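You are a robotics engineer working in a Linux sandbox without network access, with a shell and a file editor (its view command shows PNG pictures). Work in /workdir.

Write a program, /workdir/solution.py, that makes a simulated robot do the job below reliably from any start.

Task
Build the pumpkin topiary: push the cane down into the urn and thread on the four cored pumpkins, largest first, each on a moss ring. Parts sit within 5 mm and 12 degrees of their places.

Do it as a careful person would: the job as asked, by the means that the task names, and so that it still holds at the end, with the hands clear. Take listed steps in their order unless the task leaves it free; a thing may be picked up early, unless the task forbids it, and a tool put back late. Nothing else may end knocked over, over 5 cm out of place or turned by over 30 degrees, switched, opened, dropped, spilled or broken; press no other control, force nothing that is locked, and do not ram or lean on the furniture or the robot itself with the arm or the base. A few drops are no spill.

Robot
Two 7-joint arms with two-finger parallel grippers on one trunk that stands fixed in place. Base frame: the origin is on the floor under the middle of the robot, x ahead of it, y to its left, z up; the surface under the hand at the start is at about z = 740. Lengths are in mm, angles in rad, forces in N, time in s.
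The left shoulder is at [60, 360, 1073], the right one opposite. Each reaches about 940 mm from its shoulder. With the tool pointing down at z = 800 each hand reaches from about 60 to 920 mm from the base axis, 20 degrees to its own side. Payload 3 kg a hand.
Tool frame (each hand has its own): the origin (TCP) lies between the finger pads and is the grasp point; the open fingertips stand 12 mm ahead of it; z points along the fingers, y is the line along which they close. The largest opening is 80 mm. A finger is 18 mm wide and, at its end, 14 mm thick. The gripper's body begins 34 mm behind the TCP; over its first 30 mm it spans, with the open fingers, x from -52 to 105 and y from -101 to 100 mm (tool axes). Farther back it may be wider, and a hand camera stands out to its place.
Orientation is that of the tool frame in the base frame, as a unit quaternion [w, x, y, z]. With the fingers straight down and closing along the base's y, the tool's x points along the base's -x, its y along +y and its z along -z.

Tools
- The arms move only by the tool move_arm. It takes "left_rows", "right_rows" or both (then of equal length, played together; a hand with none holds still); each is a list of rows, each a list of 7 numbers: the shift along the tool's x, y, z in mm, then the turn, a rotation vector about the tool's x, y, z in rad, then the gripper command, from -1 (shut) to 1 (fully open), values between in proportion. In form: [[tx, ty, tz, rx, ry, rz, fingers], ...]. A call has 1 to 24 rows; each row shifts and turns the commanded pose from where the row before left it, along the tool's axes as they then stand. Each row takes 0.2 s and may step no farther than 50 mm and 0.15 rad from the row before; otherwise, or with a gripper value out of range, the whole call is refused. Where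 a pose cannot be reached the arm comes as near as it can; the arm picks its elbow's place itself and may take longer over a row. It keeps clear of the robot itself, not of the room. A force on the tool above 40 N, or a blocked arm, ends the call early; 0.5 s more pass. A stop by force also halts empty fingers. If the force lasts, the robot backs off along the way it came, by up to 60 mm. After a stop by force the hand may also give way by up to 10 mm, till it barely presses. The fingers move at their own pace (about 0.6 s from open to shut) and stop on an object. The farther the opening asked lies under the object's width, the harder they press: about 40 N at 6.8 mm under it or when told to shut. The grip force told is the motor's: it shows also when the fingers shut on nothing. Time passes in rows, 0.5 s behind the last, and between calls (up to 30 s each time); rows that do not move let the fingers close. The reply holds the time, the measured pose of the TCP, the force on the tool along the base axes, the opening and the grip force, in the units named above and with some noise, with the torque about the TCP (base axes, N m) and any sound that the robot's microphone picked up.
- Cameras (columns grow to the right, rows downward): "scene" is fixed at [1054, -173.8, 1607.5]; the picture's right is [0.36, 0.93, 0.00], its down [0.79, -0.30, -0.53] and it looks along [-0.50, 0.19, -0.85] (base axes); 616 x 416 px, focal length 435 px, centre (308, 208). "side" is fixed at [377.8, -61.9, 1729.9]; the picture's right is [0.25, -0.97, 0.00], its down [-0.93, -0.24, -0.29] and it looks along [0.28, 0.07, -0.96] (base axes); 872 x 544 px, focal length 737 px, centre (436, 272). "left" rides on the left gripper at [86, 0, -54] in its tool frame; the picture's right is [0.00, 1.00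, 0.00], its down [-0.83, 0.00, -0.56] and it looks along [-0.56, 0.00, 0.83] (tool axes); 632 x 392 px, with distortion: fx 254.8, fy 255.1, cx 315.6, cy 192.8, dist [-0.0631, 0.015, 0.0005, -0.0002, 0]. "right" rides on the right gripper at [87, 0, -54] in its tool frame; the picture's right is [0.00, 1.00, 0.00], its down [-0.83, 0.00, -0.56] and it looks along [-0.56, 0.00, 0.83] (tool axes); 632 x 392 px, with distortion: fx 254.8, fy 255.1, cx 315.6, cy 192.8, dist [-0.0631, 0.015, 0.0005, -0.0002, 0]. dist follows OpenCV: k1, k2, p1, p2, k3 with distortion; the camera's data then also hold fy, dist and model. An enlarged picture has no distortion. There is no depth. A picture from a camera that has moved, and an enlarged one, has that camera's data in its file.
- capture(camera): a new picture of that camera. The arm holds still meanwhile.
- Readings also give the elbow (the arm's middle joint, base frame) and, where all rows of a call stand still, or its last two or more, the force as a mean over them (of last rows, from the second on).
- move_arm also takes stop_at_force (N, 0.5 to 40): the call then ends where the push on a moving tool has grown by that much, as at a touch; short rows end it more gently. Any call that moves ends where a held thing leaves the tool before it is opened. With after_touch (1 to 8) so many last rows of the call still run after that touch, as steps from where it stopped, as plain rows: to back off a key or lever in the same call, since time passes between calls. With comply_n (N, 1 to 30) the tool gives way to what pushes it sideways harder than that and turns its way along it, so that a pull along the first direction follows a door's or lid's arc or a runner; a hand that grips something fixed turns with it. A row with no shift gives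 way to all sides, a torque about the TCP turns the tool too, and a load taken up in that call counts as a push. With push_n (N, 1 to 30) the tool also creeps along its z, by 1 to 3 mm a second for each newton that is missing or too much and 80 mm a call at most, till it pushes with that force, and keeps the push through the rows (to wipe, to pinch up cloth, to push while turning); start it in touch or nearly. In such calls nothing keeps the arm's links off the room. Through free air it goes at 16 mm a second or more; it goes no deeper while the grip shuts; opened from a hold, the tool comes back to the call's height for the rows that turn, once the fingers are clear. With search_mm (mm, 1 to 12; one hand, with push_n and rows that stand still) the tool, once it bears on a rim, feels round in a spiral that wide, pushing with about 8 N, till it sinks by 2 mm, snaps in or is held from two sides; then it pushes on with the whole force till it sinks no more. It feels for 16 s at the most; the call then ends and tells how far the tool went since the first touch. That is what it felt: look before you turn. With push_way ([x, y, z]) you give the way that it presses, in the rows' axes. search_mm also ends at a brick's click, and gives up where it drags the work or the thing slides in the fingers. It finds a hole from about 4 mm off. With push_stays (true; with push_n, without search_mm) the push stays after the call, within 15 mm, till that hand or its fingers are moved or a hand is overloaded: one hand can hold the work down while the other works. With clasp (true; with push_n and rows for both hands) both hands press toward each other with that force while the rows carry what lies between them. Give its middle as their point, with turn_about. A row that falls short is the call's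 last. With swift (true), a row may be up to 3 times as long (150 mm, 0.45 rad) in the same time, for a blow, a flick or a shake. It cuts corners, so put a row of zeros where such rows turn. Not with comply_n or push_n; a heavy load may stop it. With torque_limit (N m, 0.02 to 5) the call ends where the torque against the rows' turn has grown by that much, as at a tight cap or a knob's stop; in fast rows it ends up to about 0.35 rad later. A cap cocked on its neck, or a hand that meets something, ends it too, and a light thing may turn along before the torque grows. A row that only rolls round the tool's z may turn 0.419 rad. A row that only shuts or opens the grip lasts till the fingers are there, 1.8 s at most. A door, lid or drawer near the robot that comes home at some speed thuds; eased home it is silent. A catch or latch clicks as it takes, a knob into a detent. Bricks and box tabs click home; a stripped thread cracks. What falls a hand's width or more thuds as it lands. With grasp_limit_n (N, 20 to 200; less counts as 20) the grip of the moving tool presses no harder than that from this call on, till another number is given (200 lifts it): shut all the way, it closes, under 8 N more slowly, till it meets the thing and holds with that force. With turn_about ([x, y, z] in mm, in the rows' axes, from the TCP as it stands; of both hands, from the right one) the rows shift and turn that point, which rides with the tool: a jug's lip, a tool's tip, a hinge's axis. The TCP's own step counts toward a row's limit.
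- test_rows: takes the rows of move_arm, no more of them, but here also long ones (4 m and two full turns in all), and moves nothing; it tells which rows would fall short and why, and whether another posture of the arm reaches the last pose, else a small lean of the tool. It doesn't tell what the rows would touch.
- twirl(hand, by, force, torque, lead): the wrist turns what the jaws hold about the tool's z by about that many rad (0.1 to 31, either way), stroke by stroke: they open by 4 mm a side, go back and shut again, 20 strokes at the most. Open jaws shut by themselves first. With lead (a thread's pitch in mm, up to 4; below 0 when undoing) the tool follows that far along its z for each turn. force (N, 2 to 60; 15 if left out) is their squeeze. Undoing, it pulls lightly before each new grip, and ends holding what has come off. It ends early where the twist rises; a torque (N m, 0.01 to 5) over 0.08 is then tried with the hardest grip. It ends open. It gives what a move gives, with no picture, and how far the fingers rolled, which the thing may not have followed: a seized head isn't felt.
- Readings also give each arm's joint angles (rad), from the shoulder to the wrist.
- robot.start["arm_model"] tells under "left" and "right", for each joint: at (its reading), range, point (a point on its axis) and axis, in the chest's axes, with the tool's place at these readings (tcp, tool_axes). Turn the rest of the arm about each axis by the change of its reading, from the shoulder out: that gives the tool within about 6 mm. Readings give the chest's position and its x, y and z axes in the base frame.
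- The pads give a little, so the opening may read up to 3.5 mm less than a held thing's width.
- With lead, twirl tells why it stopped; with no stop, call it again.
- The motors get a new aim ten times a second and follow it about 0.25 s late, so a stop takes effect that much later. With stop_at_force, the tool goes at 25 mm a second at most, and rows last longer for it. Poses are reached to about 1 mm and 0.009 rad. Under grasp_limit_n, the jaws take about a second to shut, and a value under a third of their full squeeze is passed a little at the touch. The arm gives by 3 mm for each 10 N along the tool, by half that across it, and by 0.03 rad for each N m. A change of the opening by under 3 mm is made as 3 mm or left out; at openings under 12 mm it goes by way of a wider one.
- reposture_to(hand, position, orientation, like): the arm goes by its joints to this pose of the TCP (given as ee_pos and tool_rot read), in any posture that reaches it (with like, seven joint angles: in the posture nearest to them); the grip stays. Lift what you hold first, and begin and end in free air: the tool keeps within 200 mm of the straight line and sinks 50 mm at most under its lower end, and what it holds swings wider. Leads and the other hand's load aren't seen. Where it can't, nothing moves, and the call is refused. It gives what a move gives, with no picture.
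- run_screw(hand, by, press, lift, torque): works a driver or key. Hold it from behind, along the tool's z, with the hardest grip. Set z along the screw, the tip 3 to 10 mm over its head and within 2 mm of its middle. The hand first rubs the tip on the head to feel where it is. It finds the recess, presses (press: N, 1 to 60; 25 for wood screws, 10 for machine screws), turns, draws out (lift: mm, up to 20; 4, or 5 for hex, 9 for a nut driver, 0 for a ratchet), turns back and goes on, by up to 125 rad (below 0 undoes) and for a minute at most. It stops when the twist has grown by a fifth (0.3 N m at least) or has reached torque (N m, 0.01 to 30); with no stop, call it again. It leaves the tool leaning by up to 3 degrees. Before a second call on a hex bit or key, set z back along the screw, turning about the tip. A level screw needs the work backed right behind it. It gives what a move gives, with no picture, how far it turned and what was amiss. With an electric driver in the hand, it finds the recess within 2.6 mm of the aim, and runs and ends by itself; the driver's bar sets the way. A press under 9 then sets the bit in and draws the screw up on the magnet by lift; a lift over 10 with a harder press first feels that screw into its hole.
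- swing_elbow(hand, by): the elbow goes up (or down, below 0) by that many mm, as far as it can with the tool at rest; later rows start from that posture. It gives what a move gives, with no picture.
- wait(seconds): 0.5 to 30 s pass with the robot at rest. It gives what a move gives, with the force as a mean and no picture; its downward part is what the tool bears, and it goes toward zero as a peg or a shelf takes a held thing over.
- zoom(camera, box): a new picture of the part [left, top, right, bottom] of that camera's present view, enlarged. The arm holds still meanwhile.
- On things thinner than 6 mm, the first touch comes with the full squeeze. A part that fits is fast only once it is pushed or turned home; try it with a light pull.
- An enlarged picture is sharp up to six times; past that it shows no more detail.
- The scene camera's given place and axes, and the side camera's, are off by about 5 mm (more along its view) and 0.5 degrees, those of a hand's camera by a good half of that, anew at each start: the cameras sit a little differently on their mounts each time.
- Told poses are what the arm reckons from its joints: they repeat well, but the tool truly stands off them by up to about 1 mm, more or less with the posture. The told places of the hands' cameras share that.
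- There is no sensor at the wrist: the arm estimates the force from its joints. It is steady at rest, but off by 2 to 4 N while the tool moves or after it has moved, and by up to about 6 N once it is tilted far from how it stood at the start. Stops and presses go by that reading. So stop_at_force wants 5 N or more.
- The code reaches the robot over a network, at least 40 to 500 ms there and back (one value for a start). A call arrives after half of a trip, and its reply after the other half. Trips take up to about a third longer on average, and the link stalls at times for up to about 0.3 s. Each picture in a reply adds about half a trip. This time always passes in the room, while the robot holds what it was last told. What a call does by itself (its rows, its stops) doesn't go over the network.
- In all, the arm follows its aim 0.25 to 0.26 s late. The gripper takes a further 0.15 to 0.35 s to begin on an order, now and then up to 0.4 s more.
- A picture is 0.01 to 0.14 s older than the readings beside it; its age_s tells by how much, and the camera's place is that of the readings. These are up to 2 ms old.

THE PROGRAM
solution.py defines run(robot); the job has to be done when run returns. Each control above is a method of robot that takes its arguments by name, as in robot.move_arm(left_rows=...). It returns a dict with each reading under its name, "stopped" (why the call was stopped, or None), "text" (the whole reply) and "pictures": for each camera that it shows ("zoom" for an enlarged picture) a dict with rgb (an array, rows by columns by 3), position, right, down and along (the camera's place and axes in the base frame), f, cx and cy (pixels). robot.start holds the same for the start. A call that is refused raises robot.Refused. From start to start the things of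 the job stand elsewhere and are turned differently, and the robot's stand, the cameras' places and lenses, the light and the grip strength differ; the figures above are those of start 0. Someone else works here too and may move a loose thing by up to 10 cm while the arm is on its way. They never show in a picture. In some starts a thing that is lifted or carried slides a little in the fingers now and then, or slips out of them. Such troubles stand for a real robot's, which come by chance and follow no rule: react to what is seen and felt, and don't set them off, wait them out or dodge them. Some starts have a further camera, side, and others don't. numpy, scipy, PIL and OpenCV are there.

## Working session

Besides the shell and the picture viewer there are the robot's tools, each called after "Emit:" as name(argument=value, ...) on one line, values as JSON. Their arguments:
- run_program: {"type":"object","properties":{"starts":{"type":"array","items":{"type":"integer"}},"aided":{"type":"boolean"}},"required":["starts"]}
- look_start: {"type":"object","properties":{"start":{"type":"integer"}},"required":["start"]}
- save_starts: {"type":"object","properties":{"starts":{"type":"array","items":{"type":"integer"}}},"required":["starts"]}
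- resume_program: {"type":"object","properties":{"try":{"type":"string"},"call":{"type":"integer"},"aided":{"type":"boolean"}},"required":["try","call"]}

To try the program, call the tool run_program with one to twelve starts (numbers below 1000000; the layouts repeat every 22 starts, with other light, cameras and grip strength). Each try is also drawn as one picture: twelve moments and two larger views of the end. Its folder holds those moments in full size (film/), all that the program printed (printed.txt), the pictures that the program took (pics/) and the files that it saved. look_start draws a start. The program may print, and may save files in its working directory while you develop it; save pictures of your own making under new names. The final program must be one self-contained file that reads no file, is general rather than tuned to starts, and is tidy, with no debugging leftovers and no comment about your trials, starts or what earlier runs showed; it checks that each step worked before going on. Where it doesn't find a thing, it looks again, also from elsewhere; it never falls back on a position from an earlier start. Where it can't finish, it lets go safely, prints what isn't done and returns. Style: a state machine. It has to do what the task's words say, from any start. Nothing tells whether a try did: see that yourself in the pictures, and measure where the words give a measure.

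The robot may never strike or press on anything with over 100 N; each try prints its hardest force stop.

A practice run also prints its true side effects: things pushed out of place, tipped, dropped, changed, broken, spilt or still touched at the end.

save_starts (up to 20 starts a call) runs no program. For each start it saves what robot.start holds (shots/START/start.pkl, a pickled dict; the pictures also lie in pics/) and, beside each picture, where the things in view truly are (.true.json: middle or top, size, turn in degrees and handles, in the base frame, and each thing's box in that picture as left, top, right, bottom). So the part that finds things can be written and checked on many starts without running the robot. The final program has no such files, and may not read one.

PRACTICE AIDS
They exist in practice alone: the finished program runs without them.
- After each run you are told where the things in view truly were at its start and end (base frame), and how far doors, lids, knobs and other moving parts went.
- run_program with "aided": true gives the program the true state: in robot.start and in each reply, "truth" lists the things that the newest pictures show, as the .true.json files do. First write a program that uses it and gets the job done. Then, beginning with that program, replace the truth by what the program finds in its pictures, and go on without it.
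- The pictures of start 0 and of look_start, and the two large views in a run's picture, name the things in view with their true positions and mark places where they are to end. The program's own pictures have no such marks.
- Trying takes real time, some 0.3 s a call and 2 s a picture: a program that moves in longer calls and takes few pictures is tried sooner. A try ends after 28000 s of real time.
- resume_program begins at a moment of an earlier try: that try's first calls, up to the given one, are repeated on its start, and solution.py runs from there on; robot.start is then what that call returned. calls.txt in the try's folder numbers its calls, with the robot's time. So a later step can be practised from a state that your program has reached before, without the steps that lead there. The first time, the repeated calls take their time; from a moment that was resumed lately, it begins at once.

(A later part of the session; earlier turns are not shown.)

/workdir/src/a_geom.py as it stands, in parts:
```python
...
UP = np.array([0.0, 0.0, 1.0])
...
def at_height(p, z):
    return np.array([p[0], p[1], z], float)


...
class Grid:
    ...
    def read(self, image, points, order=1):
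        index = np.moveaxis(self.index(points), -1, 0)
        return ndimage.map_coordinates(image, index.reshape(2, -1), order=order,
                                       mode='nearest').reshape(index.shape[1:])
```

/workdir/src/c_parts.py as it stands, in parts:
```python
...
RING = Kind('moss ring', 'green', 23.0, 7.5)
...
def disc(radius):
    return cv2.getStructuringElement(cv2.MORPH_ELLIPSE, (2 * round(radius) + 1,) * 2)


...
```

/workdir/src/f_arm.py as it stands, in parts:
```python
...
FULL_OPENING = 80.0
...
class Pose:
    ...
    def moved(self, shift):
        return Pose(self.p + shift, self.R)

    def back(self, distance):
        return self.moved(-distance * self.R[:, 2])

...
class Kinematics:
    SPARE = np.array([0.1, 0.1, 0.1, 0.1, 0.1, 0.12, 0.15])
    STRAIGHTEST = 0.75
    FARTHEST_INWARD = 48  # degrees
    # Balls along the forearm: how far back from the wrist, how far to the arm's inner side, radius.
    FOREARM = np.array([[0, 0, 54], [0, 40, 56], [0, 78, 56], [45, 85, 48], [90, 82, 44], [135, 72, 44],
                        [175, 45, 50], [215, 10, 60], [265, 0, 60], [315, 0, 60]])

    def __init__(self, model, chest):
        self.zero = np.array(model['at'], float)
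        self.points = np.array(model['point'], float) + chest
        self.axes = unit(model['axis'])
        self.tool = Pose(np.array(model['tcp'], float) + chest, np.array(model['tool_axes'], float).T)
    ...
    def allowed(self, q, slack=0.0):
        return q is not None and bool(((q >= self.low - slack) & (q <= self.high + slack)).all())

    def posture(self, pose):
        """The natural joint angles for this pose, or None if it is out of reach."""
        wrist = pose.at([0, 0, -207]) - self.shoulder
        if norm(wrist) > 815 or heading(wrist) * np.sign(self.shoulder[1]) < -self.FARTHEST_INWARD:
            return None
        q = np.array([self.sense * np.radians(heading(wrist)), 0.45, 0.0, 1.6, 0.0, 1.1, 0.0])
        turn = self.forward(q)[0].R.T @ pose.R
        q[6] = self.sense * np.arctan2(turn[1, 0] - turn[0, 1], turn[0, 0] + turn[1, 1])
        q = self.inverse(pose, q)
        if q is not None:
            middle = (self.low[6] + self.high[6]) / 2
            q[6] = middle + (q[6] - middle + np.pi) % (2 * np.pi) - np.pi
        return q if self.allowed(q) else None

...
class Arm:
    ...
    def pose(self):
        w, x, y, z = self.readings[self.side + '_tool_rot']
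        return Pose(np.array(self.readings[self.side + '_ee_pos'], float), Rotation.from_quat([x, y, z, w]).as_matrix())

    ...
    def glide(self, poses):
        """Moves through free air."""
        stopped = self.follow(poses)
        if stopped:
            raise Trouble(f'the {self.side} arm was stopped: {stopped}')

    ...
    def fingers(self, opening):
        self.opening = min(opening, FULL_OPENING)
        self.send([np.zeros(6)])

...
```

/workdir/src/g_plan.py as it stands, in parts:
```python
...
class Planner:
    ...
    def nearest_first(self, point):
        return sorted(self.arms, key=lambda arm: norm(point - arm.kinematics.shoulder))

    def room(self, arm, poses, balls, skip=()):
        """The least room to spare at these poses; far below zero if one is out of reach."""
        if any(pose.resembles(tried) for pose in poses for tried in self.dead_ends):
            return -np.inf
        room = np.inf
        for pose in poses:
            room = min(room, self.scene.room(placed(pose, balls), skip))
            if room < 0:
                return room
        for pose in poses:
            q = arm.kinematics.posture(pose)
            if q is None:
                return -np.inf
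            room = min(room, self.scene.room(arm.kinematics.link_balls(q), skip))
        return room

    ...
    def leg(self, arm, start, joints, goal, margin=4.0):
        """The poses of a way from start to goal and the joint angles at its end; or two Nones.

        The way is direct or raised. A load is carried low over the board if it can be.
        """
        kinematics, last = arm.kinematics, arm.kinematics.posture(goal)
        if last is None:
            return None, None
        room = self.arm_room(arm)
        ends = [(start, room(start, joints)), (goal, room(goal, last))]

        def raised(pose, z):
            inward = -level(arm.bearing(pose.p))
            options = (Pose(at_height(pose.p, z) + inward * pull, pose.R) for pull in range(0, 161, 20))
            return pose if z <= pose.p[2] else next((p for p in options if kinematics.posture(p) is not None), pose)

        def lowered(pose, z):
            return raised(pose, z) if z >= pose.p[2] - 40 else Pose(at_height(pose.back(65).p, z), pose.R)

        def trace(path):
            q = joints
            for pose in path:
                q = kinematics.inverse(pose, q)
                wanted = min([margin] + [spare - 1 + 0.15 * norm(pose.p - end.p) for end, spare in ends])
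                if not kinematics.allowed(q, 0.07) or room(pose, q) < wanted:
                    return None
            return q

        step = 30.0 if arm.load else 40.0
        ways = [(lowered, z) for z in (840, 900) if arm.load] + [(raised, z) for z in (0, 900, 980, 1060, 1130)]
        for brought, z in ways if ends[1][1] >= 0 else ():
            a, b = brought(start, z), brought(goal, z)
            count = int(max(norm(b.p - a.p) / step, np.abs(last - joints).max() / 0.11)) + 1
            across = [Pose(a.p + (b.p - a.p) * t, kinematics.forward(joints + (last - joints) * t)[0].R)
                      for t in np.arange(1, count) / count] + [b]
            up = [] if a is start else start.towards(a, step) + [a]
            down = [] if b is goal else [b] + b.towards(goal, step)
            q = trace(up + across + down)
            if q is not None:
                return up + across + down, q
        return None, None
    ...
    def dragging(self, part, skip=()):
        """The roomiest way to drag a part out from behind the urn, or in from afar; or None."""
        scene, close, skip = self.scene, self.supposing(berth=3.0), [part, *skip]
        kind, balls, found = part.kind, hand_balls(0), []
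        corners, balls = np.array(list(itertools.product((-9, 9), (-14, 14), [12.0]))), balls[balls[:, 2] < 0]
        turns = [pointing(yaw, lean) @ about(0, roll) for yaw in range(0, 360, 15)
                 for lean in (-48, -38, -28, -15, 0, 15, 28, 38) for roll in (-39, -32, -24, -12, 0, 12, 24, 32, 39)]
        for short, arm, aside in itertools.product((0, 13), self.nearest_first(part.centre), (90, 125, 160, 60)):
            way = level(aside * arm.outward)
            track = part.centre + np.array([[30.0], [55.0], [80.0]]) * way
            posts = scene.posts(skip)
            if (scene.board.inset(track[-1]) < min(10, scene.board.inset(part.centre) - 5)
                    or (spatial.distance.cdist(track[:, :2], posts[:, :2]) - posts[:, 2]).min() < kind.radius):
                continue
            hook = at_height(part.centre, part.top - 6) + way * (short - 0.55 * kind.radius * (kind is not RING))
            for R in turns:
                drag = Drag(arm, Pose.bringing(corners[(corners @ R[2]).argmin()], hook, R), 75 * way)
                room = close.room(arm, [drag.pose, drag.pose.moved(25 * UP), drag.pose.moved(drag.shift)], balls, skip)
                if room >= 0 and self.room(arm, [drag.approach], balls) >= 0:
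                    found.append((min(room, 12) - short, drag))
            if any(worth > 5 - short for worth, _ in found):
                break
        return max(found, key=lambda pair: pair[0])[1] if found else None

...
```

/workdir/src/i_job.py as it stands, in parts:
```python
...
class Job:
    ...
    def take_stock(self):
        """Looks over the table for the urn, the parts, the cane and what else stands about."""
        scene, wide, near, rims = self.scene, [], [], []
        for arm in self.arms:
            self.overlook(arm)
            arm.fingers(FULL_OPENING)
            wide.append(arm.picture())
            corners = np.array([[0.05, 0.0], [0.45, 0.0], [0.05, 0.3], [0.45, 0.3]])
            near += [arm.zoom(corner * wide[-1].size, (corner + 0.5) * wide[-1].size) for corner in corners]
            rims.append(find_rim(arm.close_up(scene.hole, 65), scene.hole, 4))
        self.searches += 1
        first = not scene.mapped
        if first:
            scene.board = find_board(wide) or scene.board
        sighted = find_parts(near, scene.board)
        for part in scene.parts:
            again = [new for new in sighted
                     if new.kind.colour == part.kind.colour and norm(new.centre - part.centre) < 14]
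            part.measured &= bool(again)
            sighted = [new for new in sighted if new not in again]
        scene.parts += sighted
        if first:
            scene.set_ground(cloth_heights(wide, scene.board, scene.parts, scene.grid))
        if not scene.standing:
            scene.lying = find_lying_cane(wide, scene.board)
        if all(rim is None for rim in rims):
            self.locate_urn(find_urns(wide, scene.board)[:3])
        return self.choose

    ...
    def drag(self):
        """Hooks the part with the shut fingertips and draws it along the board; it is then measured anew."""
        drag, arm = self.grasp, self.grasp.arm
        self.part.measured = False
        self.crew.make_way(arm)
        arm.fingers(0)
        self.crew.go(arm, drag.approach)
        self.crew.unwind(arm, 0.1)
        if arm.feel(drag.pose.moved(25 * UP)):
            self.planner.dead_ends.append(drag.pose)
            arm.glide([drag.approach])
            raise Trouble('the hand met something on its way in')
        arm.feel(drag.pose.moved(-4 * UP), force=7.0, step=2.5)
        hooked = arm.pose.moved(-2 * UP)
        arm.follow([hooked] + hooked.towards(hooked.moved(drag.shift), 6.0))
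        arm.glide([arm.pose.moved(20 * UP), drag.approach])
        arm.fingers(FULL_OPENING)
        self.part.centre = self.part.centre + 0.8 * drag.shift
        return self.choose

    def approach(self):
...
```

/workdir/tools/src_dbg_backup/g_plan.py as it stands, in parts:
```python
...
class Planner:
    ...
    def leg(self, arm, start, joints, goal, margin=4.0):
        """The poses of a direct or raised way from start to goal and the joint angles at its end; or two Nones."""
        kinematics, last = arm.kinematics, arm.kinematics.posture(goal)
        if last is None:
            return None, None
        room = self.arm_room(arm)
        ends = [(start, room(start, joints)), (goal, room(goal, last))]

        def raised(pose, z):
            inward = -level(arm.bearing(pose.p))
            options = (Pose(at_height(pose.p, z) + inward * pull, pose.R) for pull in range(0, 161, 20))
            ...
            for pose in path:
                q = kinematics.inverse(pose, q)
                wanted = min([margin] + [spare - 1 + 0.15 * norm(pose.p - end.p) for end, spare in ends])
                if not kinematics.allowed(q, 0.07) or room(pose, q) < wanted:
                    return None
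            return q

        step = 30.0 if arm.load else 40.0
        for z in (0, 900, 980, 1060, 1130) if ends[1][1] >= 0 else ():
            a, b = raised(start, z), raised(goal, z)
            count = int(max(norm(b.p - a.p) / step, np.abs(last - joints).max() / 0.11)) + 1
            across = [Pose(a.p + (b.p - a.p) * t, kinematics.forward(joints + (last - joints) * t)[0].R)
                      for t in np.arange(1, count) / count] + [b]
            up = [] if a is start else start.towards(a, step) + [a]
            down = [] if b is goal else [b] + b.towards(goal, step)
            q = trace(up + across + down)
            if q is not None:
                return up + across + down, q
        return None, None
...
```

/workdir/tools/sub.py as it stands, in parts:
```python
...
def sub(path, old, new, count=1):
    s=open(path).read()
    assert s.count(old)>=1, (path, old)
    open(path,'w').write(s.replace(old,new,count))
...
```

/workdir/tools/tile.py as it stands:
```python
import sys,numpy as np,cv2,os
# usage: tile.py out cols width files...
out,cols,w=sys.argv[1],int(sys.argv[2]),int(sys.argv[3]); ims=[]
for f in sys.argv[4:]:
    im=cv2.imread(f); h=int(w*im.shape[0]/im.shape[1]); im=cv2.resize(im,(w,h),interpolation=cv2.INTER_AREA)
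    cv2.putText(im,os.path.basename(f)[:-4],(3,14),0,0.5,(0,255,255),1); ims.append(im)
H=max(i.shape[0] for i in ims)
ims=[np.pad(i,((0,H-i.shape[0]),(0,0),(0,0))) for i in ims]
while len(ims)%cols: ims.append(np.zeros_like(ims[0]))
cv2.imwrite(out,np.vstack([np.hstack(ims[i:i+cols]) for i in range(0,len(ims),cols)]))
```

```bash
cd /workdir && sed -n 270,520p src/i_job.py; cat src/h_look.py
```

```text
        self.crew.go(arm, goal.moved(60 * UP))
        arm.settle(goal.moved(24 * UP))
        arm.feel(goal, step=3.0)
        if kind:
            centre = at_height(arm.held_part.centre, BOARD_Z + kind.half)
            self.scene.parts.append(Part(kind, centre, UP, measured=False))
        arm.release()
        arm.glide([goal.moved(30 * UP), goal.moved(70 * UP)])

    def set_down(self):
        self.lay_down(self.grasp.arm)
        return self.choose

    def turn_over(self):
        """Hands an upside-down pumpkin to the other hand, which takes it from its top."""
        giver = self.grasp.arm
        plan = self.planner.handing_over(giver)
        if plan is None:
            raise Trouble('there is no room to hand the pumpkin over')
        offer, taking = plan
        self.crew.go(giver, offer)
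        giver.settle(offer)
        taking.arm.fingers(taking.opening)
        self.crew.go(taking.arm, taking.approach)
        part = giver.held_part
        middle = spot_part(taking.arm.close_up(part.centre, 50), part, 12)
        if middle is None:
            raise Trouble('the offered pumpkin is not in sight')
        taking.pose = taking.pose.moved(middle - part.centre)
        self.grasp = taking
        taking.arm.load = self.grip()
        giver.release()
        giver.glide([giver.pose.back(35), giver.pose.back(70)])
        self.crew.park(giver)
        return self.set_down

    # The cane

    def plan_cane(self):
        """Measures the lying cane and plans its grasp, or else to move a part that hems it in."""
        scene = self.scene
        ends = None if scene.lying is None else self.crew.measure_lying_cane(scene.lying)
        if ends is None:
            raise Trouble('the cane is not in sight')
        scene.lying, self.part = ends, None
        self.grasp, self.purpose = self.planner.cane_grasp(ends), self.aim_cane
        if self.grasp:
            return self.approach_cane
        nearest = sorted(scene.parts, key=lambda part: spatial.distance.cdist([part.centre], np.linspace(*ends)).min())
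        self.part = next((part for count, part in enumerate(nearest[:4])
                          if self.planner.cane_grasp(ends, nearest[:count + 1])), None)
        if self.part is None:
            raise Trouble('there is no room to grasp the cane')
        self.planner.reserved.append(ends.mean(0))
        return self.retry(self.plan_move)

    def approach_cane(self):
        """Brings the open hand above the cane and checks that the cane is still there."""
        ends = self.scene.lying
        self.approach()
        view = self.grasp.arm.picture()
        traced = trace_cane(view, *ends, slack=8)
        if traced is None or np.abs((ends - view.position) @ unit(np.cross(*(traced - view.position)))).max() > 4:
            raise Trouble('the cane is no longer where it was')
        return self.pick

    def aim_cane(self):
        """Holds the cane over the hole and lines it up by the other hand's camera."""
        scene, arm = self.scene, self.grasp.arm
        yaw = self.planner.inserting(arm, arm.load)
        if yaw is None:
            raise Trouble('the cane cannot be held over the urn')
        self.crew.go(arm, Pose.bringing(arm.load.foot, at_height(scene.hole, URN_RIM_Z + 30), arm.load.upright(yaw)))
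        foot = arm.pose.at(arm.load.foot)
        ends, views = self.crew.measure_cane(self.planner.other(arm), np.array([foot, foot + 75 * UP]), SIDE_VIEWS, 40,
                                             also=[scene.hole])
        holes = [find_hole(view, scene.hole) for view in views]
        if ends is None or any(hole is None for hole in holes):
            raise Trouble("the cane's foot and the urn's hole are not both in sight")
        foot = arm.pose.local(ends[0])
        axis = unit(arm.pose.local(ends[1]) - foot)
        arm.load = Load(None, foot + axis * CANE_LENGTH / 2, axis)
        hole = np.mean(holes, axis=0)
        if norm(hole - scene.hole) > 2.5:
            scene.hole = hole
        self.crew.make_way(arm)
        arm.settle(Pose.bringing(foot, at_height(hole, FOAM_Z + 12), arm.load.upright(yaw)))
        return self.insert_cane

    def insert_cane(self):
        """Feels the cane's foot into the hole."""
        scene, arm = self.scene, self.grasp.arm
        above, height = arm.pose, arm.pose.at(arm.load.foot)[2]
        scene.standing, self.unchecked = True, self.check_cane
        if not arm.feel(above.moved((FOAM_Z - 14 - height) * UP), step=2.5):
            return self.press_cane
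        scene.standing, self.unchecked = False, None
        arm.glide([above.moved(15 * UP)])
        print('insert_cane: the cane missed the hole')
        return self.retry(self.aim_cane)

    def press_cane(self):
        """Pushes the cane down, harder after each failure, and lets go."""
        arm = self.grasp.arm
        depth = arm.pose.at(arm.load.foot)[2] - (CANE_TOP_Z - CANE_LENGTH) + 5
        arm.feel(arm.pose.moved(-depth * UP), force=14.0 + 2 * self.troubles, step=3.0)
        arm.release()
        arm.glide([arm.pose.back(30), arm.pose.back(65)])
        return self.check_cane

    def check_cane(self):
        """Checks that the cane stands in the urn, all the way down."""
        scene, arm = self.scene, self.planner.nearest_first(self.scene.hole)[0]
        whole = np.array([scene.hole, at_height(scene.hole, CANE_TOP_Z)])
        ends, _ = self.crew.measure_cane(arm, whole, SIDE_VIEWS, 14, ['stack'])
        if ends is None:
            scene.standing, self.unchecked = False, None
            raise Trouble('the cane does not stand in the urn')
        scene.tip = self.crew.locate(arm, ends[1], 40, lambda view: find_tip(view, ends[1]), ['stack'])
        if scene.tip is None:
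            raise Trouble("the cane's tip is not in sight")
        if scene.tip[2] > CANE_TOP_Z + 2.5:
            return self.retry(self.retake_cane)
        return self.advance

    def retake_cane(self):
        """Takes hold of the cane that stands too high."""
        scene, arm = self.scene, self.grasp.arm
        load = Load(None, np.array([-18.0, 0.0, 2.0]), np.array([1.0, 0.0, 0.0]))
        yaw = self.planner.inserting(arm, load)
        if yaw is None:
            raise Trouble('there is no room to take hold of the cane')
        foot = at_height(scene.hole, scene.tip[2] - CANE_LENGTH)
        self.grasp = Grasp(arm, Pose.bringing(load.foot, foot, load.upright(yaw)), 40.0, load)
        self.approach()
        arm.load = self.grip()
        return self.press_cane

    # Threading

    def aim_part(self):
        """Finds the cane's tip and the part's place in the fingers, and holds the part just above the tip."""
        scene, arm = self.scene, self.grasp.arm
        top = at_height(scene.hole, CANE_TOP_Z)
        poses = [Pose.bringing(TIP_VIEW, top, arm.load.upright(arm.bearing(top) + turn))
                 for turn in self.planner.threading(arm, arm.load)]
        if not poses:
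            raise Trouble('the part cannot be held over the cane')
        upright = min(poses, key=lambda pose: norm(arm.kinematics.posture(pose) - arm.joints)).R
        for aside in (0, 30, -30):
            self.crew.go(arm, Pose.bringing(TIP_VIEW + [0, aside, 0], top, upright))
            tip = find_tip(arm.close_up(top, 40), top)
            if tip is not None:
                break
        else:
            raise Trouble("the cane's tip is not in sight")
        self.unchecked = self.check_stack
        arm.glide(arm.pose.towards(Pose.bringing(arm.load.foot, tip + 24 * UP, upright), 30.0))
        if not arm.look_at_part():
            raise Trouble(f'the {arm.load.kind.name} has tipped in the fingers')
        arm.settle(Pose.bringing(arm.load.foot, tip + 15 * UP, upright))
        return self.thread

    def thread(self):
        """Threads the part, guides it down as far as the hand can follow, and lets go.

        A part that binds on the cane is let go there: lifting it would draw the cane out with it.
        """
        scene, arm = self.scene, self.grasp.arm
        load, above = arm.load, arm.pose
        if not arm.feel(above.moved(-27 * UP), step=3.0):
            lowest = max(SEAT_Z[scene.stacked] - 1, CANE_TOP_Z - load.headroom())
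            arm.feel(Pose.bringing(load.centre, at_height(scene.hole, lowest), above.R))
        elif arm.pose.at(load.foot)[2] > CANE_TOP_Z - 4 and arm.look_at_part():
            arm.glide([above.moved(20 * UP)])
            raise Trouble(f'the {load.kind.name} missed the cane')
        arm.release()
        arm.glide(arm.pose.towards(Pose(at_height(arm.pose.p, CANE_TOP_Z + 60), arm.pose.R), 20.0))
        return self.check_stack

    def check_stack(self):
        """Checks that the next part of the stack sits at its place."""
        scene, arm = self.scene, self.planner.nearest_first(self.scene.hole)[0]
        part = scene.seat(scene.stacked)
        self.unchecked = None
        for view in itertools.islice(self.crew.close_ups(arm, part.centre, 55, SIDE_VIEWS, ['stack']), 3):
            if spot_part(view, part, 10) is not None:
                scene.stacked += 1
                return self.advance
        print(f'check_stack: the {part.kind.name} is not on the cane')
        return self.retry(self.take_stock)

    def inspect(self):
        """Checks that the topiary's top stands over the middle of the urn."""
        top, arm = self.scene.seat(-1), self.planner.nearest_first(self.scene.hole)[0]
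        centre = self.crew.locate(arm, top.centre, 50, lambda view: spot_part(view, top, 14), ['stack'])
        if centre is None:
            raise Trouble('the top pumpkin is not in sight')
        if norm((centre - top.centre)[:2]) < 3:
            return self.finish
        self.grasp = self.planner.threading_grasp(Part(top.kind, centre, UP), ['stack'])
        if self.grasp is None:
            raise Trouble('there is no room to set the topiary upright')
        return self.retry(self.straighten)

    def straighten(self):
        """Takes the top pumpkin and brings it, with the cane, over the middle of the urn."""
        arm = self.grasp.arm
        self.approach()
        arm.load = self.grip()
        arm.feel(Pose.bringing(arm.load.centre, self.scene.seat(-1).centre, arm.pose.R), step=1.5)
        arm.release()
        arm.glide(arm.pose.towards(arm.pose.moved(70 * UP), 20.0))
        return self.inspect

    # Ending

    def recover(self):
        """Draws empty hands back, lays down what is held, and finds out how things stand."""
        for arm in sorted(self.arms, key=lambda arm: arm.load is not None):
            if arm.load is None:
                self.crew.withdraw(arm)
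            else:
                self.lay_down(arm)
                self.unchecked = None
        return self.unchecked or (self.survey if self.scene.hole is None else self.take_stock)

    def give_up(self):
        """Lets go of what is held, clears the hands and tells what is left to do."""
        scene = self.scene
        for arm in self.arms:
            for step in (self.lay_down, Arm.lower, Arm.release, self.crew.withdraw, self.crew.park):
                with contextlib.suppress(*self.failures):
                    if arm.load or step in (self.crew.withdraw, self.crew.park):
                        step(arm)
        left = ['push the cane down into the urn'] * (not scene.standing or self.unchecked == self.check_cane)
        left += [f'thread on the {kind.name}' for kind in STACK[scene.stacked:]]
        print('Not done: ' + ', '.join(left or ['set the topiary upright']) + '.')

    def finish(self):
        for arm in self.arms:
            self.crew.park(arm)
        print('The topiary is built.')


def run(robot):
    Job(robot).run()
# ---------------------------------------------------------------------------------------------
# Going and looking
# ---------------------------------------------------------------------------------------------

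# Places for a camera: (heading from the arm's bearing, elevation, distance, yaw of the hand, its lean).
MOUNT_VIEWS = ((0, 52, 330, 0, 0), (0, 52, 330, 40, 0), (35, 50, 300, 25, 0), (50, 56, 190, 0, 0),
               (0, 65, 190, 0, 20), (0, 42, 200, 0, -15), (-50, 56, 190, 0, 0), (-35, 50, 300, -25, 0),
               (0, 52, 330, -40, 0), (0, 35, 300, 0, -20), (0, 35, 230, 0, 20), (0, 35, 420, 0, 5))
PART_VIEWS = tuple((way, elevation, distance, turn - way / 2, lean)
                   for elevation, turn, lean in ((62, 0, 0), (76, 0, 15), (84, 180, -40), (50, 0, 0), (36, 0, 15))
                   for way in (-42, 42, 0, -80, 80, -120, 120) for distance in (270, 340, 420))
CANE_VIEWS = tuple((0, elevation, distance, 0, lean)
                   for elevation, lean in ((52, 0), (88, -15), (40, 10), (75, 0), (105, -35))
                   for distance in (290, 370))
SIDE_VIEWS = tuple((way, elevation, distance, 0, 50 - elevation) for elevation in (35, 48)
                   for way in (-35, 40, -50, 55, -20, 25, -65, 70, -5, 10, -95, 95) for distance in (260, 340))


class Crew:
    """Moves the arms along planned routes and takes pictures from planned places."""

    def __init__(self, planner):
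        self.planner = planner
        self.veer = 0  # degrees by which all places for a camera are moved round, to look from elsewhere

    def go(self, arm, goal):
        planner = self.planner
        path = planner.route(arm, goal)
        if path is None:
            way_out = planner.way_out(arm, goal)
            if way_out:
                self.travel(arm, way_out)
                self.unwind(arm, 0.1)
            path = planner.route(arm, goal) or planner.route(arm, goal, margin=4.0)
        if path is None:
            planner.dead_ends.append(goal)
            raise Trouble(f'the {arm.side} arm finds no free way')
        self.travel(arm, path)

    def travel(self, arm, path):
        arm.glide(path)
        if not arm.pose.resembles(path[-1], 6, 0.06):
            self.planner.dead_ends.append(path[-1])
            raise Trouble(f'the {arm.side} arm did not get there')
        if arm.load is None:
            self.unwind(arm, 0.3)

    def unwind(self, arm, drift):
        """Brings back the natural posture if a joint has drifted this far from it and there is room."""
        natural = arm.kinematics.posture(arm.pose)
        if (natural is not None and np.abs(natural - arm.joints).max() > drift
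                and self.planner.can_reposture(arm, arm.joints, natural)):
            arm.reposture(natural)

    def park(self, arm):
        board = self.planner.scene.board
        y = max(335.0 * arm.outward, -300.0 if board is None else board.centre[1] + WALL_LEFT + 135)
        homes = [Pose(np.array([x, y, 1110.0]), pointing(0)) for x in (450, 520, 590)]
        homes = [home for home in homes[:-1] if self.planner.room(arm, [home], HAND_BALLS) > 25] + homes[-1:]
        if not any(arm.pose.resembles(home) for home in homes):
            self.go(arm, next((home for home in homes if self.planner.route(arm, home)), homes[-1]))

    def make_way(self, arm):
        """Parks the other arm, unless it holds something."""
        other = self.planner.other(arm)
        if other.load is None:
            self.park(other)

    def withdraw(self, arm):
        """Opens an empty hand that is close to something, and lifts it straight up until it is clear."""
        scene, start = self.planner.scene, arm.pose
        rise = next((z for z in range(0, 300, 20) if scene.room(placed(start.moved(z * UP), arm.balls())) > 12), 0)
        if rise:
            arm.fingers(max(arm.opening, 40))
            arm.follow(start.towards(start.moved((rise + 20) * UP), 15.0))

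    def close_ups(self, arm, points, around, places, skip=(), apart=28):
        """Close-ups of the points from one place after another, each this many degrees from those before.

        If the first two points are the ends of a line, only the angle round that line counts.
        Where the places run out, they are tried again with the hand stretched farther forward.
        """
        points = np.reshape(points, (-1, 3))
        target, line, sights = points.mean(0), unit(points[:2][-1] - points[0]), []
        self.make_way(arm)
        for stretch, (way, elevation, distance, yaw, lean) in itertools.product((0, 22), places):
            bearing, rise = arm.bearing(target) + way + self.veer, np.radians(elevation)
            eye = target + distance * (np.sin(rise) * UP - np.cos(rise) * level(bearing))
            pose = Pose.bringing(CAMERA_AT, eye, pointing(bearing + yaw, lean + stretch))
            sight = eye - target - line * ((eye - target) @ line)
            if (all(apart <= angle_between(sight, other) <= 180 - apart for other in sights)
                    and arm.camera(pose).sees(points, 20).all() and self.planner.in_sight(arm, pose, target, skip)):
                path = self.planner.route(arm, pose)
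                if path:
                    self.travel(arm, path)
                    sights.append(sight)
                    yield arm.close_up(points, around)

    def calibrate(self, arm, guess, known=None):
        """Fits the camera's mount to views of the urn's hole near guess; returns the hole's place, or None."""
        arm.mount, sightings = np.zeros(6), []
        views = self.close_ups(arm, at_height(guess, URN_RIM_Z + 25), 60, MOUNT_VIEWS, apart=0)
        for count, view in enumerate(itertools.islice(views, 10)):
            seen = find_hole(view, guess)
            if seen is not None:
                sightings.append((view, seen))
            elif count and not sightings:
                break
        if len(sightings) < (5 if known is None else 3):
            return None
        mount, hole, worst = fit_mount(sightings, known)
        if worst > 1.5:
            return None
        arm.mount = mount
        return hole

    def measure_part(self, part):
        """The part as close-ups from several sides show it, or None."""
        colour, board, outlines = part.kind.colour, self.planner.scene.board, []
        for arm in self.planner.nearest_first(part.centre):
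            for count, view in enumerate(self.close_ups(arm, part.centre, 52, PART_VIEWS, [part])):
                outlines = [*outlines, *filter(None, [trace_outline(view, part.centre, colour)])][-4:]
                marked = colour == 'green' or any(o.hole is not None or o.stem is not None for o in outlines)
                found = fit_part(outlines, colour, board) if marked and len(outlines) >= 2 else None
                if found and (found.flat or len(outlines) >= 3):
                    return found
                if count >= 2 + bool(outlines):
                    break
            if not outlines:
                return None
        found = fit_part(outlines, colour, board) if len(outlines) >= (2 if marked else 3) else None
        return found if found and (marked or not found.flat) else None

    def measure_cane(self, arm, ends, places, slack, skip=(), also=()):
        """The ends of the cane near these, or None, and the two pictures, which show the points in also too."""
        traces = []
        for view in itertools.islice(self.close_ups(arm, [*ends, *also], slack + 18, places, skip, apart=30), 4):
            traced = trace_cane(view, *ends, slack)
            if traced is not None:
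                traces.append((view, traced))
            if len(traces) == 2:
                return fit_cane(traces), [view for view, _ in traces]
        return None, []

    def measure_lying_cane(self, guess):
        """The ends of the loose cane, or None. Where it is not close to the guess, a wider look gives a better one."""
        for arm, slack in itertools.product(self.planner.nearest_first(guess.mean(0)), (12, 55, 12)):
            across = (heading(guess[1] - guess[0]) - arm.bearing(guess.mean(0))) % 180 - 90
            places = [(across, *place[1:]) for place in CANE_VIEWS] + list(PART_VIEWS)
            ends, _ = self.measure_cane(arm, guess, places, slack, ['cane'])
            if ends is not None and length_miss(ends) < 12 and slack == 12:
                for z in (REST_Z, BOARD_Z + CANE_RADIUS, TABLE_Z + CANE_RADIUS):
                    ends[:, 2] = z if np.abs(ends[:, 2] - z).max() < 3 else ends[:, 2]
                return ends
            if ends is not None and length_miss(ends) < 100 and TABLE_Z - 10 < ends[:, 2].min() < URN_RIM_Z + 15:
                guess = ends
        return None

    def locate(self, arm, point, around, find, skip=()):
        """Where the lines of sight that find(view) gives from two sides cross, near this point; or None."""
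        eyes, ways = [], []
        for view in itertools.islice(self.close_ups(arm, point, around, SIDE_VIEWS, skip, apart=40), 4):
            seen = find(view)
            if seen is not None:
                eyes.append(view.position)
                ways.append(seen - view.position)
            if len(eyes) == 2:
                return crossing(eyes, ways)
        return None
```

```bash
cd /workdir && cat tools/exp_far.py; cat tools/resume_head.py; cat tools/far.py; grep -n "def cloth_heights" -A45 src/d_survey.py; cat tools/devhook.py; cat tools/build.py
```

```text
np.set_printoptions(precision=1, suppress=True, linewidth=200)
def run(robot):
    job = Job(_Proxy(robot)); S = job.scene; P = job.planner
    S.board = Board(np.array([715, -60, BOARD_Z]), 0.0); L = S.board.local(S.grid.points); dd = 100 - np.hypot(L[..., 0] - 255, (L[..., 1] + 15))
    S.set_ground(np.where(dd > 0, TABLE_Z + np.minimum(28 + .7 * dd, 85), TABLE_Z)); S.hole = np.array([761, -152, HOLE_Z]); S.standing = True; S.stacked = 6
    ring = Part(RING, np.array([893, 41, 747.5]), UP, True); S.parts = [ring, Part(STEMMED, np.array([702, 35, 766.]), UP, True)]
    def where():
        tr = robot.capture(camera='scene')['truth']; n = min((x for x in tr if x['name'][:2] == 'mo'), key=lambda x: x['centre'][2]); return np.array(n['centre'], float), n['tilt']
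    for straight in (0.75, 0.5, 0.5, 0.5):
        for a in job.arms: a.kinematics.low[3] = straight
        g = P.moving_grasp(ring); print('grasp', g and g.load.lean)
        if g: break
        drag = P.dragging(ring)
        if drag is None: print('no drag'); continue
        arm = drag.arm; f = lambda: np.array(arm.readings[arm.side + '_contact_force'])
        corners = np.array(list(itertools.product((-9, 9), (-14, 14), [12.0]))); c = corners[(corners @ drag.pose.R[2]).argmin()]
        print(straight, 'hook', drag.pose.at(c) - ring.centre, c, 'shift', drag.shift, 'slant', angle_between(drag.pose.R[:, 2], -UP), 'q4', arm.kinematics.posture(drag.pose)[3])
        try:
            job.crew.make_way(arm); arm.fingers(0); job.crew.go(arm, drag.approach); job.crew.unwind(arm, 0.1)
            print(' in', arm.feel(drag.pose.moved(25 * UP)), arm.pose.p - drag.pose.p, f(), arm.joints[3])
            print(' down', arm.feel(drag.pose.moved(-4 * UP), force=7.0, step=2.5), arm.pose.at(c) - ring.centre, f(), arm.joints[3])
            robot.zoom(camera='left', box=[230, 200, 400, 380])
            hooked = arm.pose.moved(-2 * UP)
            print(' drag', arm.follow([hooked] + hooked.towards(hooked.moved(drag.shift), 6.0)), arm.pose.at(c) - ring.centre, f())
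            arm.glide([arm.pose.moved(20 * UP), drag.approach])
        except Trouble as e: print(e)
        now, tilt = where(); print(' moved', now - ring.centre, tilt); ring.centre = at_height(now, 747.5)

_MODEL={'left': {'at': [0.1864, -0.2131, 0.11257, 2.26526, 0.02758, 1.08856, 0.28344], 'range': [[-2.86234, 2.86234], [-1.72788, 1.72788], [-2.86234, 2.86234], [0.10472, 3.03687], [-2.86234, 2.86234], [-0.57596, 3.12414], [-3.64774, 2.07694]], 'point': [[60.0, 360.0, 0.0], [60.0, 360.0, 0.0], [-5.7, 372.4, 308.9], [71.3, 348.4, 326.2], [434.0, 240.3, 221.0], [434.0, 240.3, 221.0], [518.4, 215.6, 114.0]], 'axis': [[0.0, 0.0, -1.0], [0.1853, 0.9827, 0.0], [0.2078, -0.0392, -0.9774], [0.292, 0.9561, 0.0238], [-0.8503, 0.2482, 0.464], [0.2799, 0.96, -0.0006], [0.0005, 0.0005, 1.0]], 'slides': [False, False, False, False, False, False, False], 'tcp': [518.4, 215.6, 14.0], 'tool_axes': [[-1.0, 0.0002, 0.0005], [0.0002, 1.0, -0.0005], [-0.0005, -0.0005, -1.0]]}, 'right': {'at': [0.1597, -0.11938, 0.09861, 2.32513, 0.01484, 0.93532, 0.24941], 'range': [[-2.86234, 2.86234], [-1.72788, 1.72788], [-2.86234, 2.86234], [0.10472, 3.03687], [-2.86234, 2.86234], [-0.57596, 3.12414], [-3.64774, 2.07694]], 'point': [[60.0, -360.0, 0.0], [60.0, -360.0, 0.0], [22.9, -366.0, 313.8], [102.0, -345.0, 323.5], [448.7, -255.6, 162.0], [448.7, -255.6, 162.0], [534.0, -233.9, 55.0]], 'axis': [[0.0, 0.0, 1.0], [-0.1591, 0.9873, 0.0], [-0.1175, -0.0189, 0.9929], [-0.2549, 0.9669, -0.0117], [0.7799, 0.1984, -0.5936], [-0.2464, 0.9692, 0.0002], [-0.0001, 0.0002, -1.0]], 'slides': [False, False, False, False, False, False, False], 'tcp': [534.0, -233.9, -45.0], 'tool_axes': [[-1.0, 0.0005, 0.0001], [0.0005, 1.0, 0.0002], [-0.0001, 0.0002, -1.0]]}}
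_LENS={'left': {'position': [432.3, 215.6, 1140.9], 'right': [-0.0003, 1.0, 0.0011], 'down': [0.827, -0.0004, 0.5623], 'along': [0.5623, 0.0011, -0.827], 'f': 254.8, 'cx': 315.6, 'cy': 192.8, 'fy': 255.1, 'dist': [-0.0631, 0.015, 0.0005, -0.0002, 0.0], 'model': 'radial', 'age_s': 0.12}, 'right': {'position': [448.1, -234.0, 1082.3], 'right': [0.0001, 1.0, 0.0019], 'down': [0.8267, -0.0012, 0.5627], 'along': [0.5627, 0.0014, -0.8267], 'f': 254.8, 'cx': 315.6, 'cy': 192.8, 'fy': 255.1, 'dist': [-0.0631, 0.015, 0.0005, -0.0002, 0.0], 'model': 'radial', 'age_s': 0.117}}
class _Proxy:
    def __init__(self, robot):
        self.r = robot; self.Refused = robot.Refused
        self.start = dict(robot.start, arm_model=_MODEL, pictures={s: dict(l, rgb=np.zeros((392, 632, 3), np.uint8)) for s, l in _LENS.items()})
    def __getattr__(self, n): return getattr(self.r, n)
import sys; _a=sys.argv[1:]; sys.argv=['x']; __name__='d'
exec(open('/workdir/tools/plantest.py').read())
import json,os
def load(f):
    j=json.load(open(f.replace('.png','.json'))); j['rgb']=cv2.imread(f)[...,::-1]; return View(j)
S,P,arms=setup(18)
wide=[load(f) for f in sorted(glob.glob('/workdir/runs/030_start1030/pics/0*_left.png')+glob.glob('/workdir/runs/030_start1030/pics/0*_right.png'))][-2:]
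S.set_ground(cloth_heights(wide,S.board,S.parts,S.grid))
S.lying=None; S.standing=True; S.stacked=6
ring=Part(RING,np.array([893,41,747.5]),UP,True); S.parts=[ring,Part(STEMMED,np.array([702,35,766.]),UP,True)]
im=cv2.applyColorMap(np.clip((S.ground-740)*3,0,255).astype(np.uint8),cv2.COLORMAP_VIRIDIS); i=S.grid.index(ring.centre); cv2.circle(im,(int(i[1]),int(i[0])),11,(0,0,255),1)
cv2.imwrite('/workdir/view/a.png',cv2.resize(im,None,fx=2,fy=2))
print(P.moving_grasp(ring)); d=P.dragging(ring); print(d.arm.side,d.pose.p,d.pose.R.round(2).tolist(),d.shift, angle_between(d.pose.R[:,2],-UP))
G=S.ground.copy(); S.set_ground(np.full(S.grid.shape,TABLE_Z)); g=P.moving_grasp(ring); print('no cloth',g and (g.pose.p,g.load.lean))
S.ground=G
arm=arms[0]; balls=hand_balls(0); corners=np.array(list(itertools.product((-9, 9), (-14, 14), [12.0]))); balls=balls[balls[:,2]<0]
hook=at_height(ring.centre,ring.top-6); out=[]
for yaw in range(0,360,15):
  for lean in (-48,-38,-28,-15,0,15,28,38):
    for roll in (-39,-32,-24,-12,0,12,24,32,39):
        R=pointing(yaw,lean)@about(0,roll); pose=Pose.bringing(corners[(corners@R[2]).argmin()],hook,R)
        r=S.room(placed(pose,balls),[ring]); q=arm.kinematics.posture(pose)
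        if r>-10: out.append((norm(pose.at([0,0,-207])-arm.kinematics.shoulder),yaw,lean,roll,r,q))
np.set_printoptions(precision=2)
for o in sorted(out,key=lambda o:o[0])[:25]: print(o)
print(arm.kinematics.low,arm.kinematics.high)
for q4 in (.3,.47,.6,.75,.9):
    q=np.array([0,.9,0,q4,0,2,0.]); t,p,a=arm.kinematics.forward(q); print(q4,norm(p[5]-arm.kinematics.shoulder),norm(t.at([0,0,-207])-arm.kinematics.shoulder), t.local(p[5]))
130:def cloth_heights(views, board, parts, grid):
131-    """How high the orange and blue cloth beside the board may reach, on this grid."""
132-    cloth = table_map(views, grid, lambda bright, redness, yellowness: (redness > 0.38) | (yellowness < -0.15)) > 0
133-    cloth &= board.near(grid.points) & (board.inset(grid.points) < 0) & (board.local(grid.points)[..., 0] > -150)
134-    for part in parts:
135-        cloth &= np.linalg.norm((grid.points - part.centre)[..., :2], axis=-1) > part.kind.radius + 12
136-    cloth = cv2.morphologyEx(ndimage.binary_fill_holes(cloth).astype(np.uint8), cv2.MORPH_OPEN, disc(14 / grid.step))
137-    return TABLE_Z + cloth * np.minimum(28 + 0.7 * grid.step * ndimage.distance_transform_edt(cloth), 85)
138-
139-
# ---- development hooks: log states, record pictures ----
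import pickle as _pk, sys as _sys, time as _time, traceback as _tb
np.set_printoptions(precision=1, suppress=True, linewidth=200)
_LOG = open('log.txt', 'w', buffering=1)
_REC = []
_CTX = dict(state=None, job=None)
def log(*a): print(*a, file=_LOG)
def _truth(reply, *names):
    return [(t['name'][:6], t['centre'], t.get('tilt')) for t in reply.get('truth', []) if t['name'].startswith(names)]
class _Spy:
    def __init__(self, robot): self.r = robot; self.start = robot.start; self.Refused = robot.Refused; self.n = 0; self.last = robot.start
    def __getattr__(self, name):
        def call(**kw):
            if self.n > 1300: raise SystemExit('dev call limit')
            reply = getattr(self.r, name)(**kw); self.n += 1; self.last = reply; job = _CTX['job']
            if name in ('zoom', 'capture'):
                arm = job.arms[kw['camera'] == 'right']; pic = reply['pictures'].get('zoom') or reply['pictures'][kw['camera']]
                pic = dict(pic); pic['rgb'] = cv2.imencode('.png', pic['rgb'])[1].tobytes()
                _REC.append(dict(n=self.n, state=_CTX['state'], caller=[f.name for f in _tb.extract_stack()[-7:-1]], pic=pic, side=arm.side, mount=arm.mount.copy(), pose=(arm.pose.p, arm.pose.R),
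                    loads=[None if a.load is None else (a.load.kind and a.load.kind.name, a.load.centre, a.load.axis, a.pose.p, a.pose.R) for a in job.arms],
                    hole=job.scene.hole, stacked=job.scene.stacked, truth=reply.get('truth'), lying=job.scene.lying,
                    board=job.scene.board and (job.scene.board.centre, job.scene.board.yaw),
                    part=job.part and (job.part.kind.name, job.part.centre.copy(), job.part.axis)))
            else:
                for s in ('left', 'right'):
                    if s + '_rows' in kw or kw.get('hand') == s: _MOVES.append((self.n, s, reply[s + '_joint angles'], reply[s + '_ee_pos'], reply[s + '_tool_rot'], kw.get(s + '_rows'), reply['time_s']))
                extra = [l for l in reply['text'].split('\n') if not l.startswith(('left', 'right', 'chest', 'time', 'stops so', 'truth'))]
                if extra or reply['stopped']:
                    s = 'left' if 'left_rows' in kw else 'right'
                    log('   call', self.n, s, str(reply['stopped'])[:90], [e[:80] for e in extra if not e.startswith('stopped')], reply[s + '_ee_pos'], reply[s + '_contact_force'])
            return reply
        return call
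_FITS = []; _MOVES = []; _FAILS = []
_same = same_pattern
def same_pattern(a, b):
    _, fit, _, place = cv2.minMaxLoc(cv2.matchTemplate(a, b[10:-10, 10:-10], cv2.TM_CCOEFF_NORMED))
    _FITS.append('pat%.2f@%.1f' % (fit, norm(np.subtract(place, 10)) * 0.4)); return _same(a, b)
_go = Crew.go
def _go2(self, arm, goal):
    try:
        _go(self, arm, goal)
    except Trouble as e:
        sc = self.planner.scene
        _FAILS.append(dict(why=str(e), side=arm.side, goal=(goal.p, goal.R), readings={k: v for k, v in arm.readings.items() if k not in ('pictures', 'truth')},
            loads=[a.load and (a.load.kind and a.load.kind.name, a.load.centre, a.load.axis) for a in self.planner.arms],
            scene={k: v for k, v in vars(sc).items() if k not in ('grid', 'board', 'parts')}, board=sc.board and (sc.board.centre, sc.board.yaw),
            parts=[(p.kind.name, p.centre, p.axis, p.flat, p.measured) for p in sc.parts]))
        raise
Crew.go = _go2
_match = match_edges
def match_edges(view, centre, *a):
    m, f = _match(view, centre, *a); _FITS.append(f'{f:.2f}@{norm(m - centre):.1f}'); return m, f
_locate = Crew.locate
def _loc(self, *a):
    r = _locate(self, *a); _FITS.append(f'loc{r}'); return r
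Crew.locate = _loc
def _wrap(name):
    f = getattr(Job, name)
    @functools.wraps(f)
    def g(self):
        _CTX['state'] = name; t = _time.process_time(); n = self.arms[0].robot.n
        try:
            nxt = f(self)
        except Exception as e:
            log(f'{n} {name} TROUBLE {e}', _FITS, '' if isinstance(e, Trouble) else _tb.format_exc()); del _FITS[:]; raise
        info = ''
        if name == 'survey': info = (self.scene.hole, self.scene.board, [a.mount * [1, 1, 1, 1e3, 1e3, 1e3] for a in self.arms])
        if name == 'take_stock': info = ([(p.kind.name[:2], p.centre, p.measured) for p in self.scene.parts], self.scene.lying)
        if name == 'examine' and self.scene.parts: p = self.scene.parts[-1]; info = (self.part.kind.name[:2], self.part.centre, '->', p.kind.name[:2], p.centre, round(angle_between(p.axis, UP)), p.flat)
        if name in ('approach_part', 'approach_cane'): g_ = self.grasp; info = (self.part and (self.part.kind.name[:2], self.part.centre), g_.arm.side, 'lean', round(g_.load.lean), 'held', g_.load.centre, 'yaw', round(heading(-g_.pose.R[:, 0])))
        if name in ('pick', 'aim_cane', 'aim_part'): a = self.grasp.arm; info = (a.width, a.load.centre, a.load.axis * 57.3, 'foot', a.pose.at(a.load.foot))
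        if name == 'plan_cane': info = self.scene.lying
        if name in ('check_stack', 'check_cane', 'inspect'): info = (self.scene.tip if name == 'check_cane' else '', _truth(self.arms[0].robot.last, 'iron', 'garden', STACK[self.scene.stacked - 1].name[:4]))
        if name == 'insert_cane': info = self.arms[0].readings[self.grasp.arm.side + '_contact_force']
        if _FITS: info = (info, _FITS[:]); del _FITS[:]
        log(f'{n} {name} t={self.arms[0].readings["time_s"]:.0f} cpu={_time.process_time() - t:.1f}', str(info).replace('array', '').replace('np.float64', '').replace('\n', ''))
        return nxt
    setattr(Job, name, g)
import inspect as _inspect
for _n, _f in list(vars(Job).items()):
    if callable(_f) and _n not in ('run', '__init__', 'approach', 'grip') and len(_inspect.signature(_f).parameters) == 1 and not isinstance(_f, staticmethod): _wrap(_n)
def run(robot):
    job = _CTX['job'] = Job(_Spy(robot))
    try:
        job.run()
    finally:
        _pk.dump(dict(rec=_REC, moves=_MOVES, fails=_FAILS[:6], truth=robot.start.get('truth')), open('rec.pkl', 'wb'))
"""build.py [extra files]: src/* (+ extra dev files) -> solution.py"""
import glob,sys
text=''.join(open(f).read().rstrip('\n')+'\n\n\n' for f in sorted(glob.glob('/workdir/src/[a-z]_*.py'))+sys.argv[1:])
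open('/workdir/solution.py','w').write(text.rstrip('\n')+'\n')
```

```bash
cd /workdir && python3 - <<'E'
exec(open('/workdir/tools/sub.py').read())
g='/workdir/src/g_plan.py'; f='/workdir/src/f_arm.py'; i='/workdir/src/i_job.py'; d='/workdir/src/d_survey.py'
sub(g,'''        """The poses of a way from start to goal and the joint angles at its end; or two Nones.

        The way is direct or raised. A load is carried low over the board if it can be.
        """
''','''        """The poses of a direct or raised way from start to goal and the joint angles at its end; or two Nones."""
''')
sub(g,'''        def lowered(pose, z):
            return raised(pose, z) if z >= pose.p[2] - 40 else Pose(at_height(pose.back(65).p, z), pose.R)

''','')
sub(g,'''        ways = [(lowered, z) for z in (840, 900) if arm.load] + [(raised, z) for z in (0, 900, 980, 1060, 1130)]
        for brought, z in ways if ends[1][1] >= 0 else ():
            a, b = brought(start, z), brought(goal, z)
''','''        for z in (0, 900, 980, 1060, 1130) if ends[1][1] >= 0 else ():
            a, b = raised(start, z), raised(goal, z)
''')
sub(f,'''    STRAIGHTEST = 0.75
''','''    STRAIGHTEST = 0.75
    STRETCH = np.array([0, 0, 0, 0.25, 0, 0, 0])  # slack for a short move at the very end of the reach
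''')
sub(f,'''    def posture(self, pose):''','''    def posture(self, pose, slack=0.0):''')
sub(f,'''        return q if self.allowed(q) else None''','''        return q if self.allowed(q, slack) else None''')
sub(g,'''    def room(self, arm, poses, balls, skip=()):''','''    def room(self, arm, poses, balls, skip=(), slack=0.0):''')
sub(g,'''            q = arm.kinematics.posture(pose)
            if q is None:
                return -np.inf''','''            q = arm.kinematics.posture(pose, slack)
            if q is None:
                return -np.inf''')
sub(g,'''        for short, arm, aside in itertools.product((0, 13), self.nearest_first(part.centre), (90, 125, 160, 60)):''',
'''        shorts = (0,) if kind is RING else (0, 13)  # a ring is hooked in its bore, a pumpkin behind or on its top
        for short, arm, aside in itertools.product(shorts, self.nearest_first(part.centre), (90, 125, 160, 60)):''')
sub(g,'''                room = close.room(arm, [drag.pose, drag.pose.moved(25 * UP), drag.pose.moved(drag.shift)], balls, skip)
''','''                poses = [drag.pose, drag.pose.moved(25 * UP), drag.pose.moved(drag.shift)]
                room = close.room(arm, poses, balls, skip, Kinematics.STRETCH)
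''')
sub(i,'''        """Hooks the part with the shut fingertips and draws it along the board; it is then measured anew."""
        drag, arm = self.grasp, self.grasp.arm
        self.part.measured = False
''','''        """Hooks the part with the shut fingertips and draws it along; where it ends up is then looked for."""
        drag, arm = self.grasp, self.grasp.arm
        self.part.measured = False
        self.planner.dead_ends.append(drag.pose)
''')
sub(i,'''            self.planner.dead_ends.append(drag.pose)
            arm.glide([drag.approach])
''','''            arm.glide([drag.approach])
''')
sub(i,'''        arm.fingers(FULL_OPENING)
        self.part.centre = self.part.centre + 0.8 * drag.shift
        return self.choose
''','''        self.part.centre = self.part.centre + 0.8 * drag.shift
        return self.take_stock
''')
sub(d,'''    cloth = cv2.morphologyEx(ndimage.binary_fill_holes(cloth).astype(np.uint8), cv2.MORPH_OPEN, disc(14 / grid.step))
''','''    brush = disc(14 / grid.step)
    cloth = ndimage.binary_fill_holes(cv2.morphologyEx(cloth.astype(np.uint8), cv2.MORPH_CLOSE, brush))
    cloth = cv2.morphologyEx(cloth.astype(np.uint8), cv2.MORPH_OPEN, brush)
''')
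E
grep -n "def disc" -A4 src/*.py; python3 tools/build.py; python3 tools/far.py 2>&1 | head -4
```

```text
src/c_parts.py:32:def disc(radius):
src/c_parts.py-33-    return cv2.getStructuringElement(cv2.MORPH_ELLIPSE, (2 * round(radius) + 1,) * 2)
src/c_parts.py-34-
src/c_parts.py-35-
src/c_parts.py-36-def colour_share(colour, redness, yellowness):
None
left [890.  33. 770.] [[0.79, -0.25, 0.56], [-0.0, -0.91, -0.41], [0.62, 0.32, -0.72]] [ 0. 75.  0.] 43.95512524924013
no cloth None
(741.598394472451, 195, -48, -39, np.float64(-6.59973822427412), None)
```

View /workdir/view/a.png

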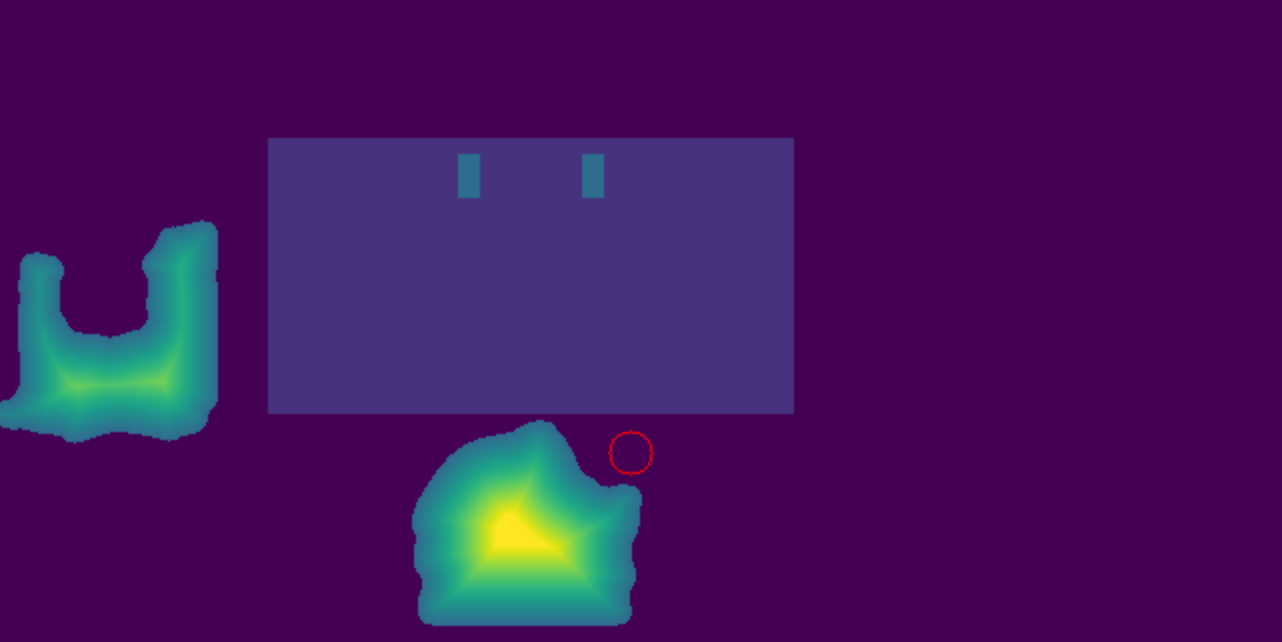

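```bash
cd /workdir && ls runs/030_start1030/pics/0*_right.png | tail -3; python3 tools/tile.py view/b.png 2 700 $(ls runs/030_start1030/pics/0*_left.png | tail -1) $(ls runs/030_start1030/pics/0*_right.png | tail -1)
```

```text
runs/030_start1030/pics/000_right.png
runs/030_start1030/pics/007_right.png
runs/030_start1030/pics/071_right.png
```

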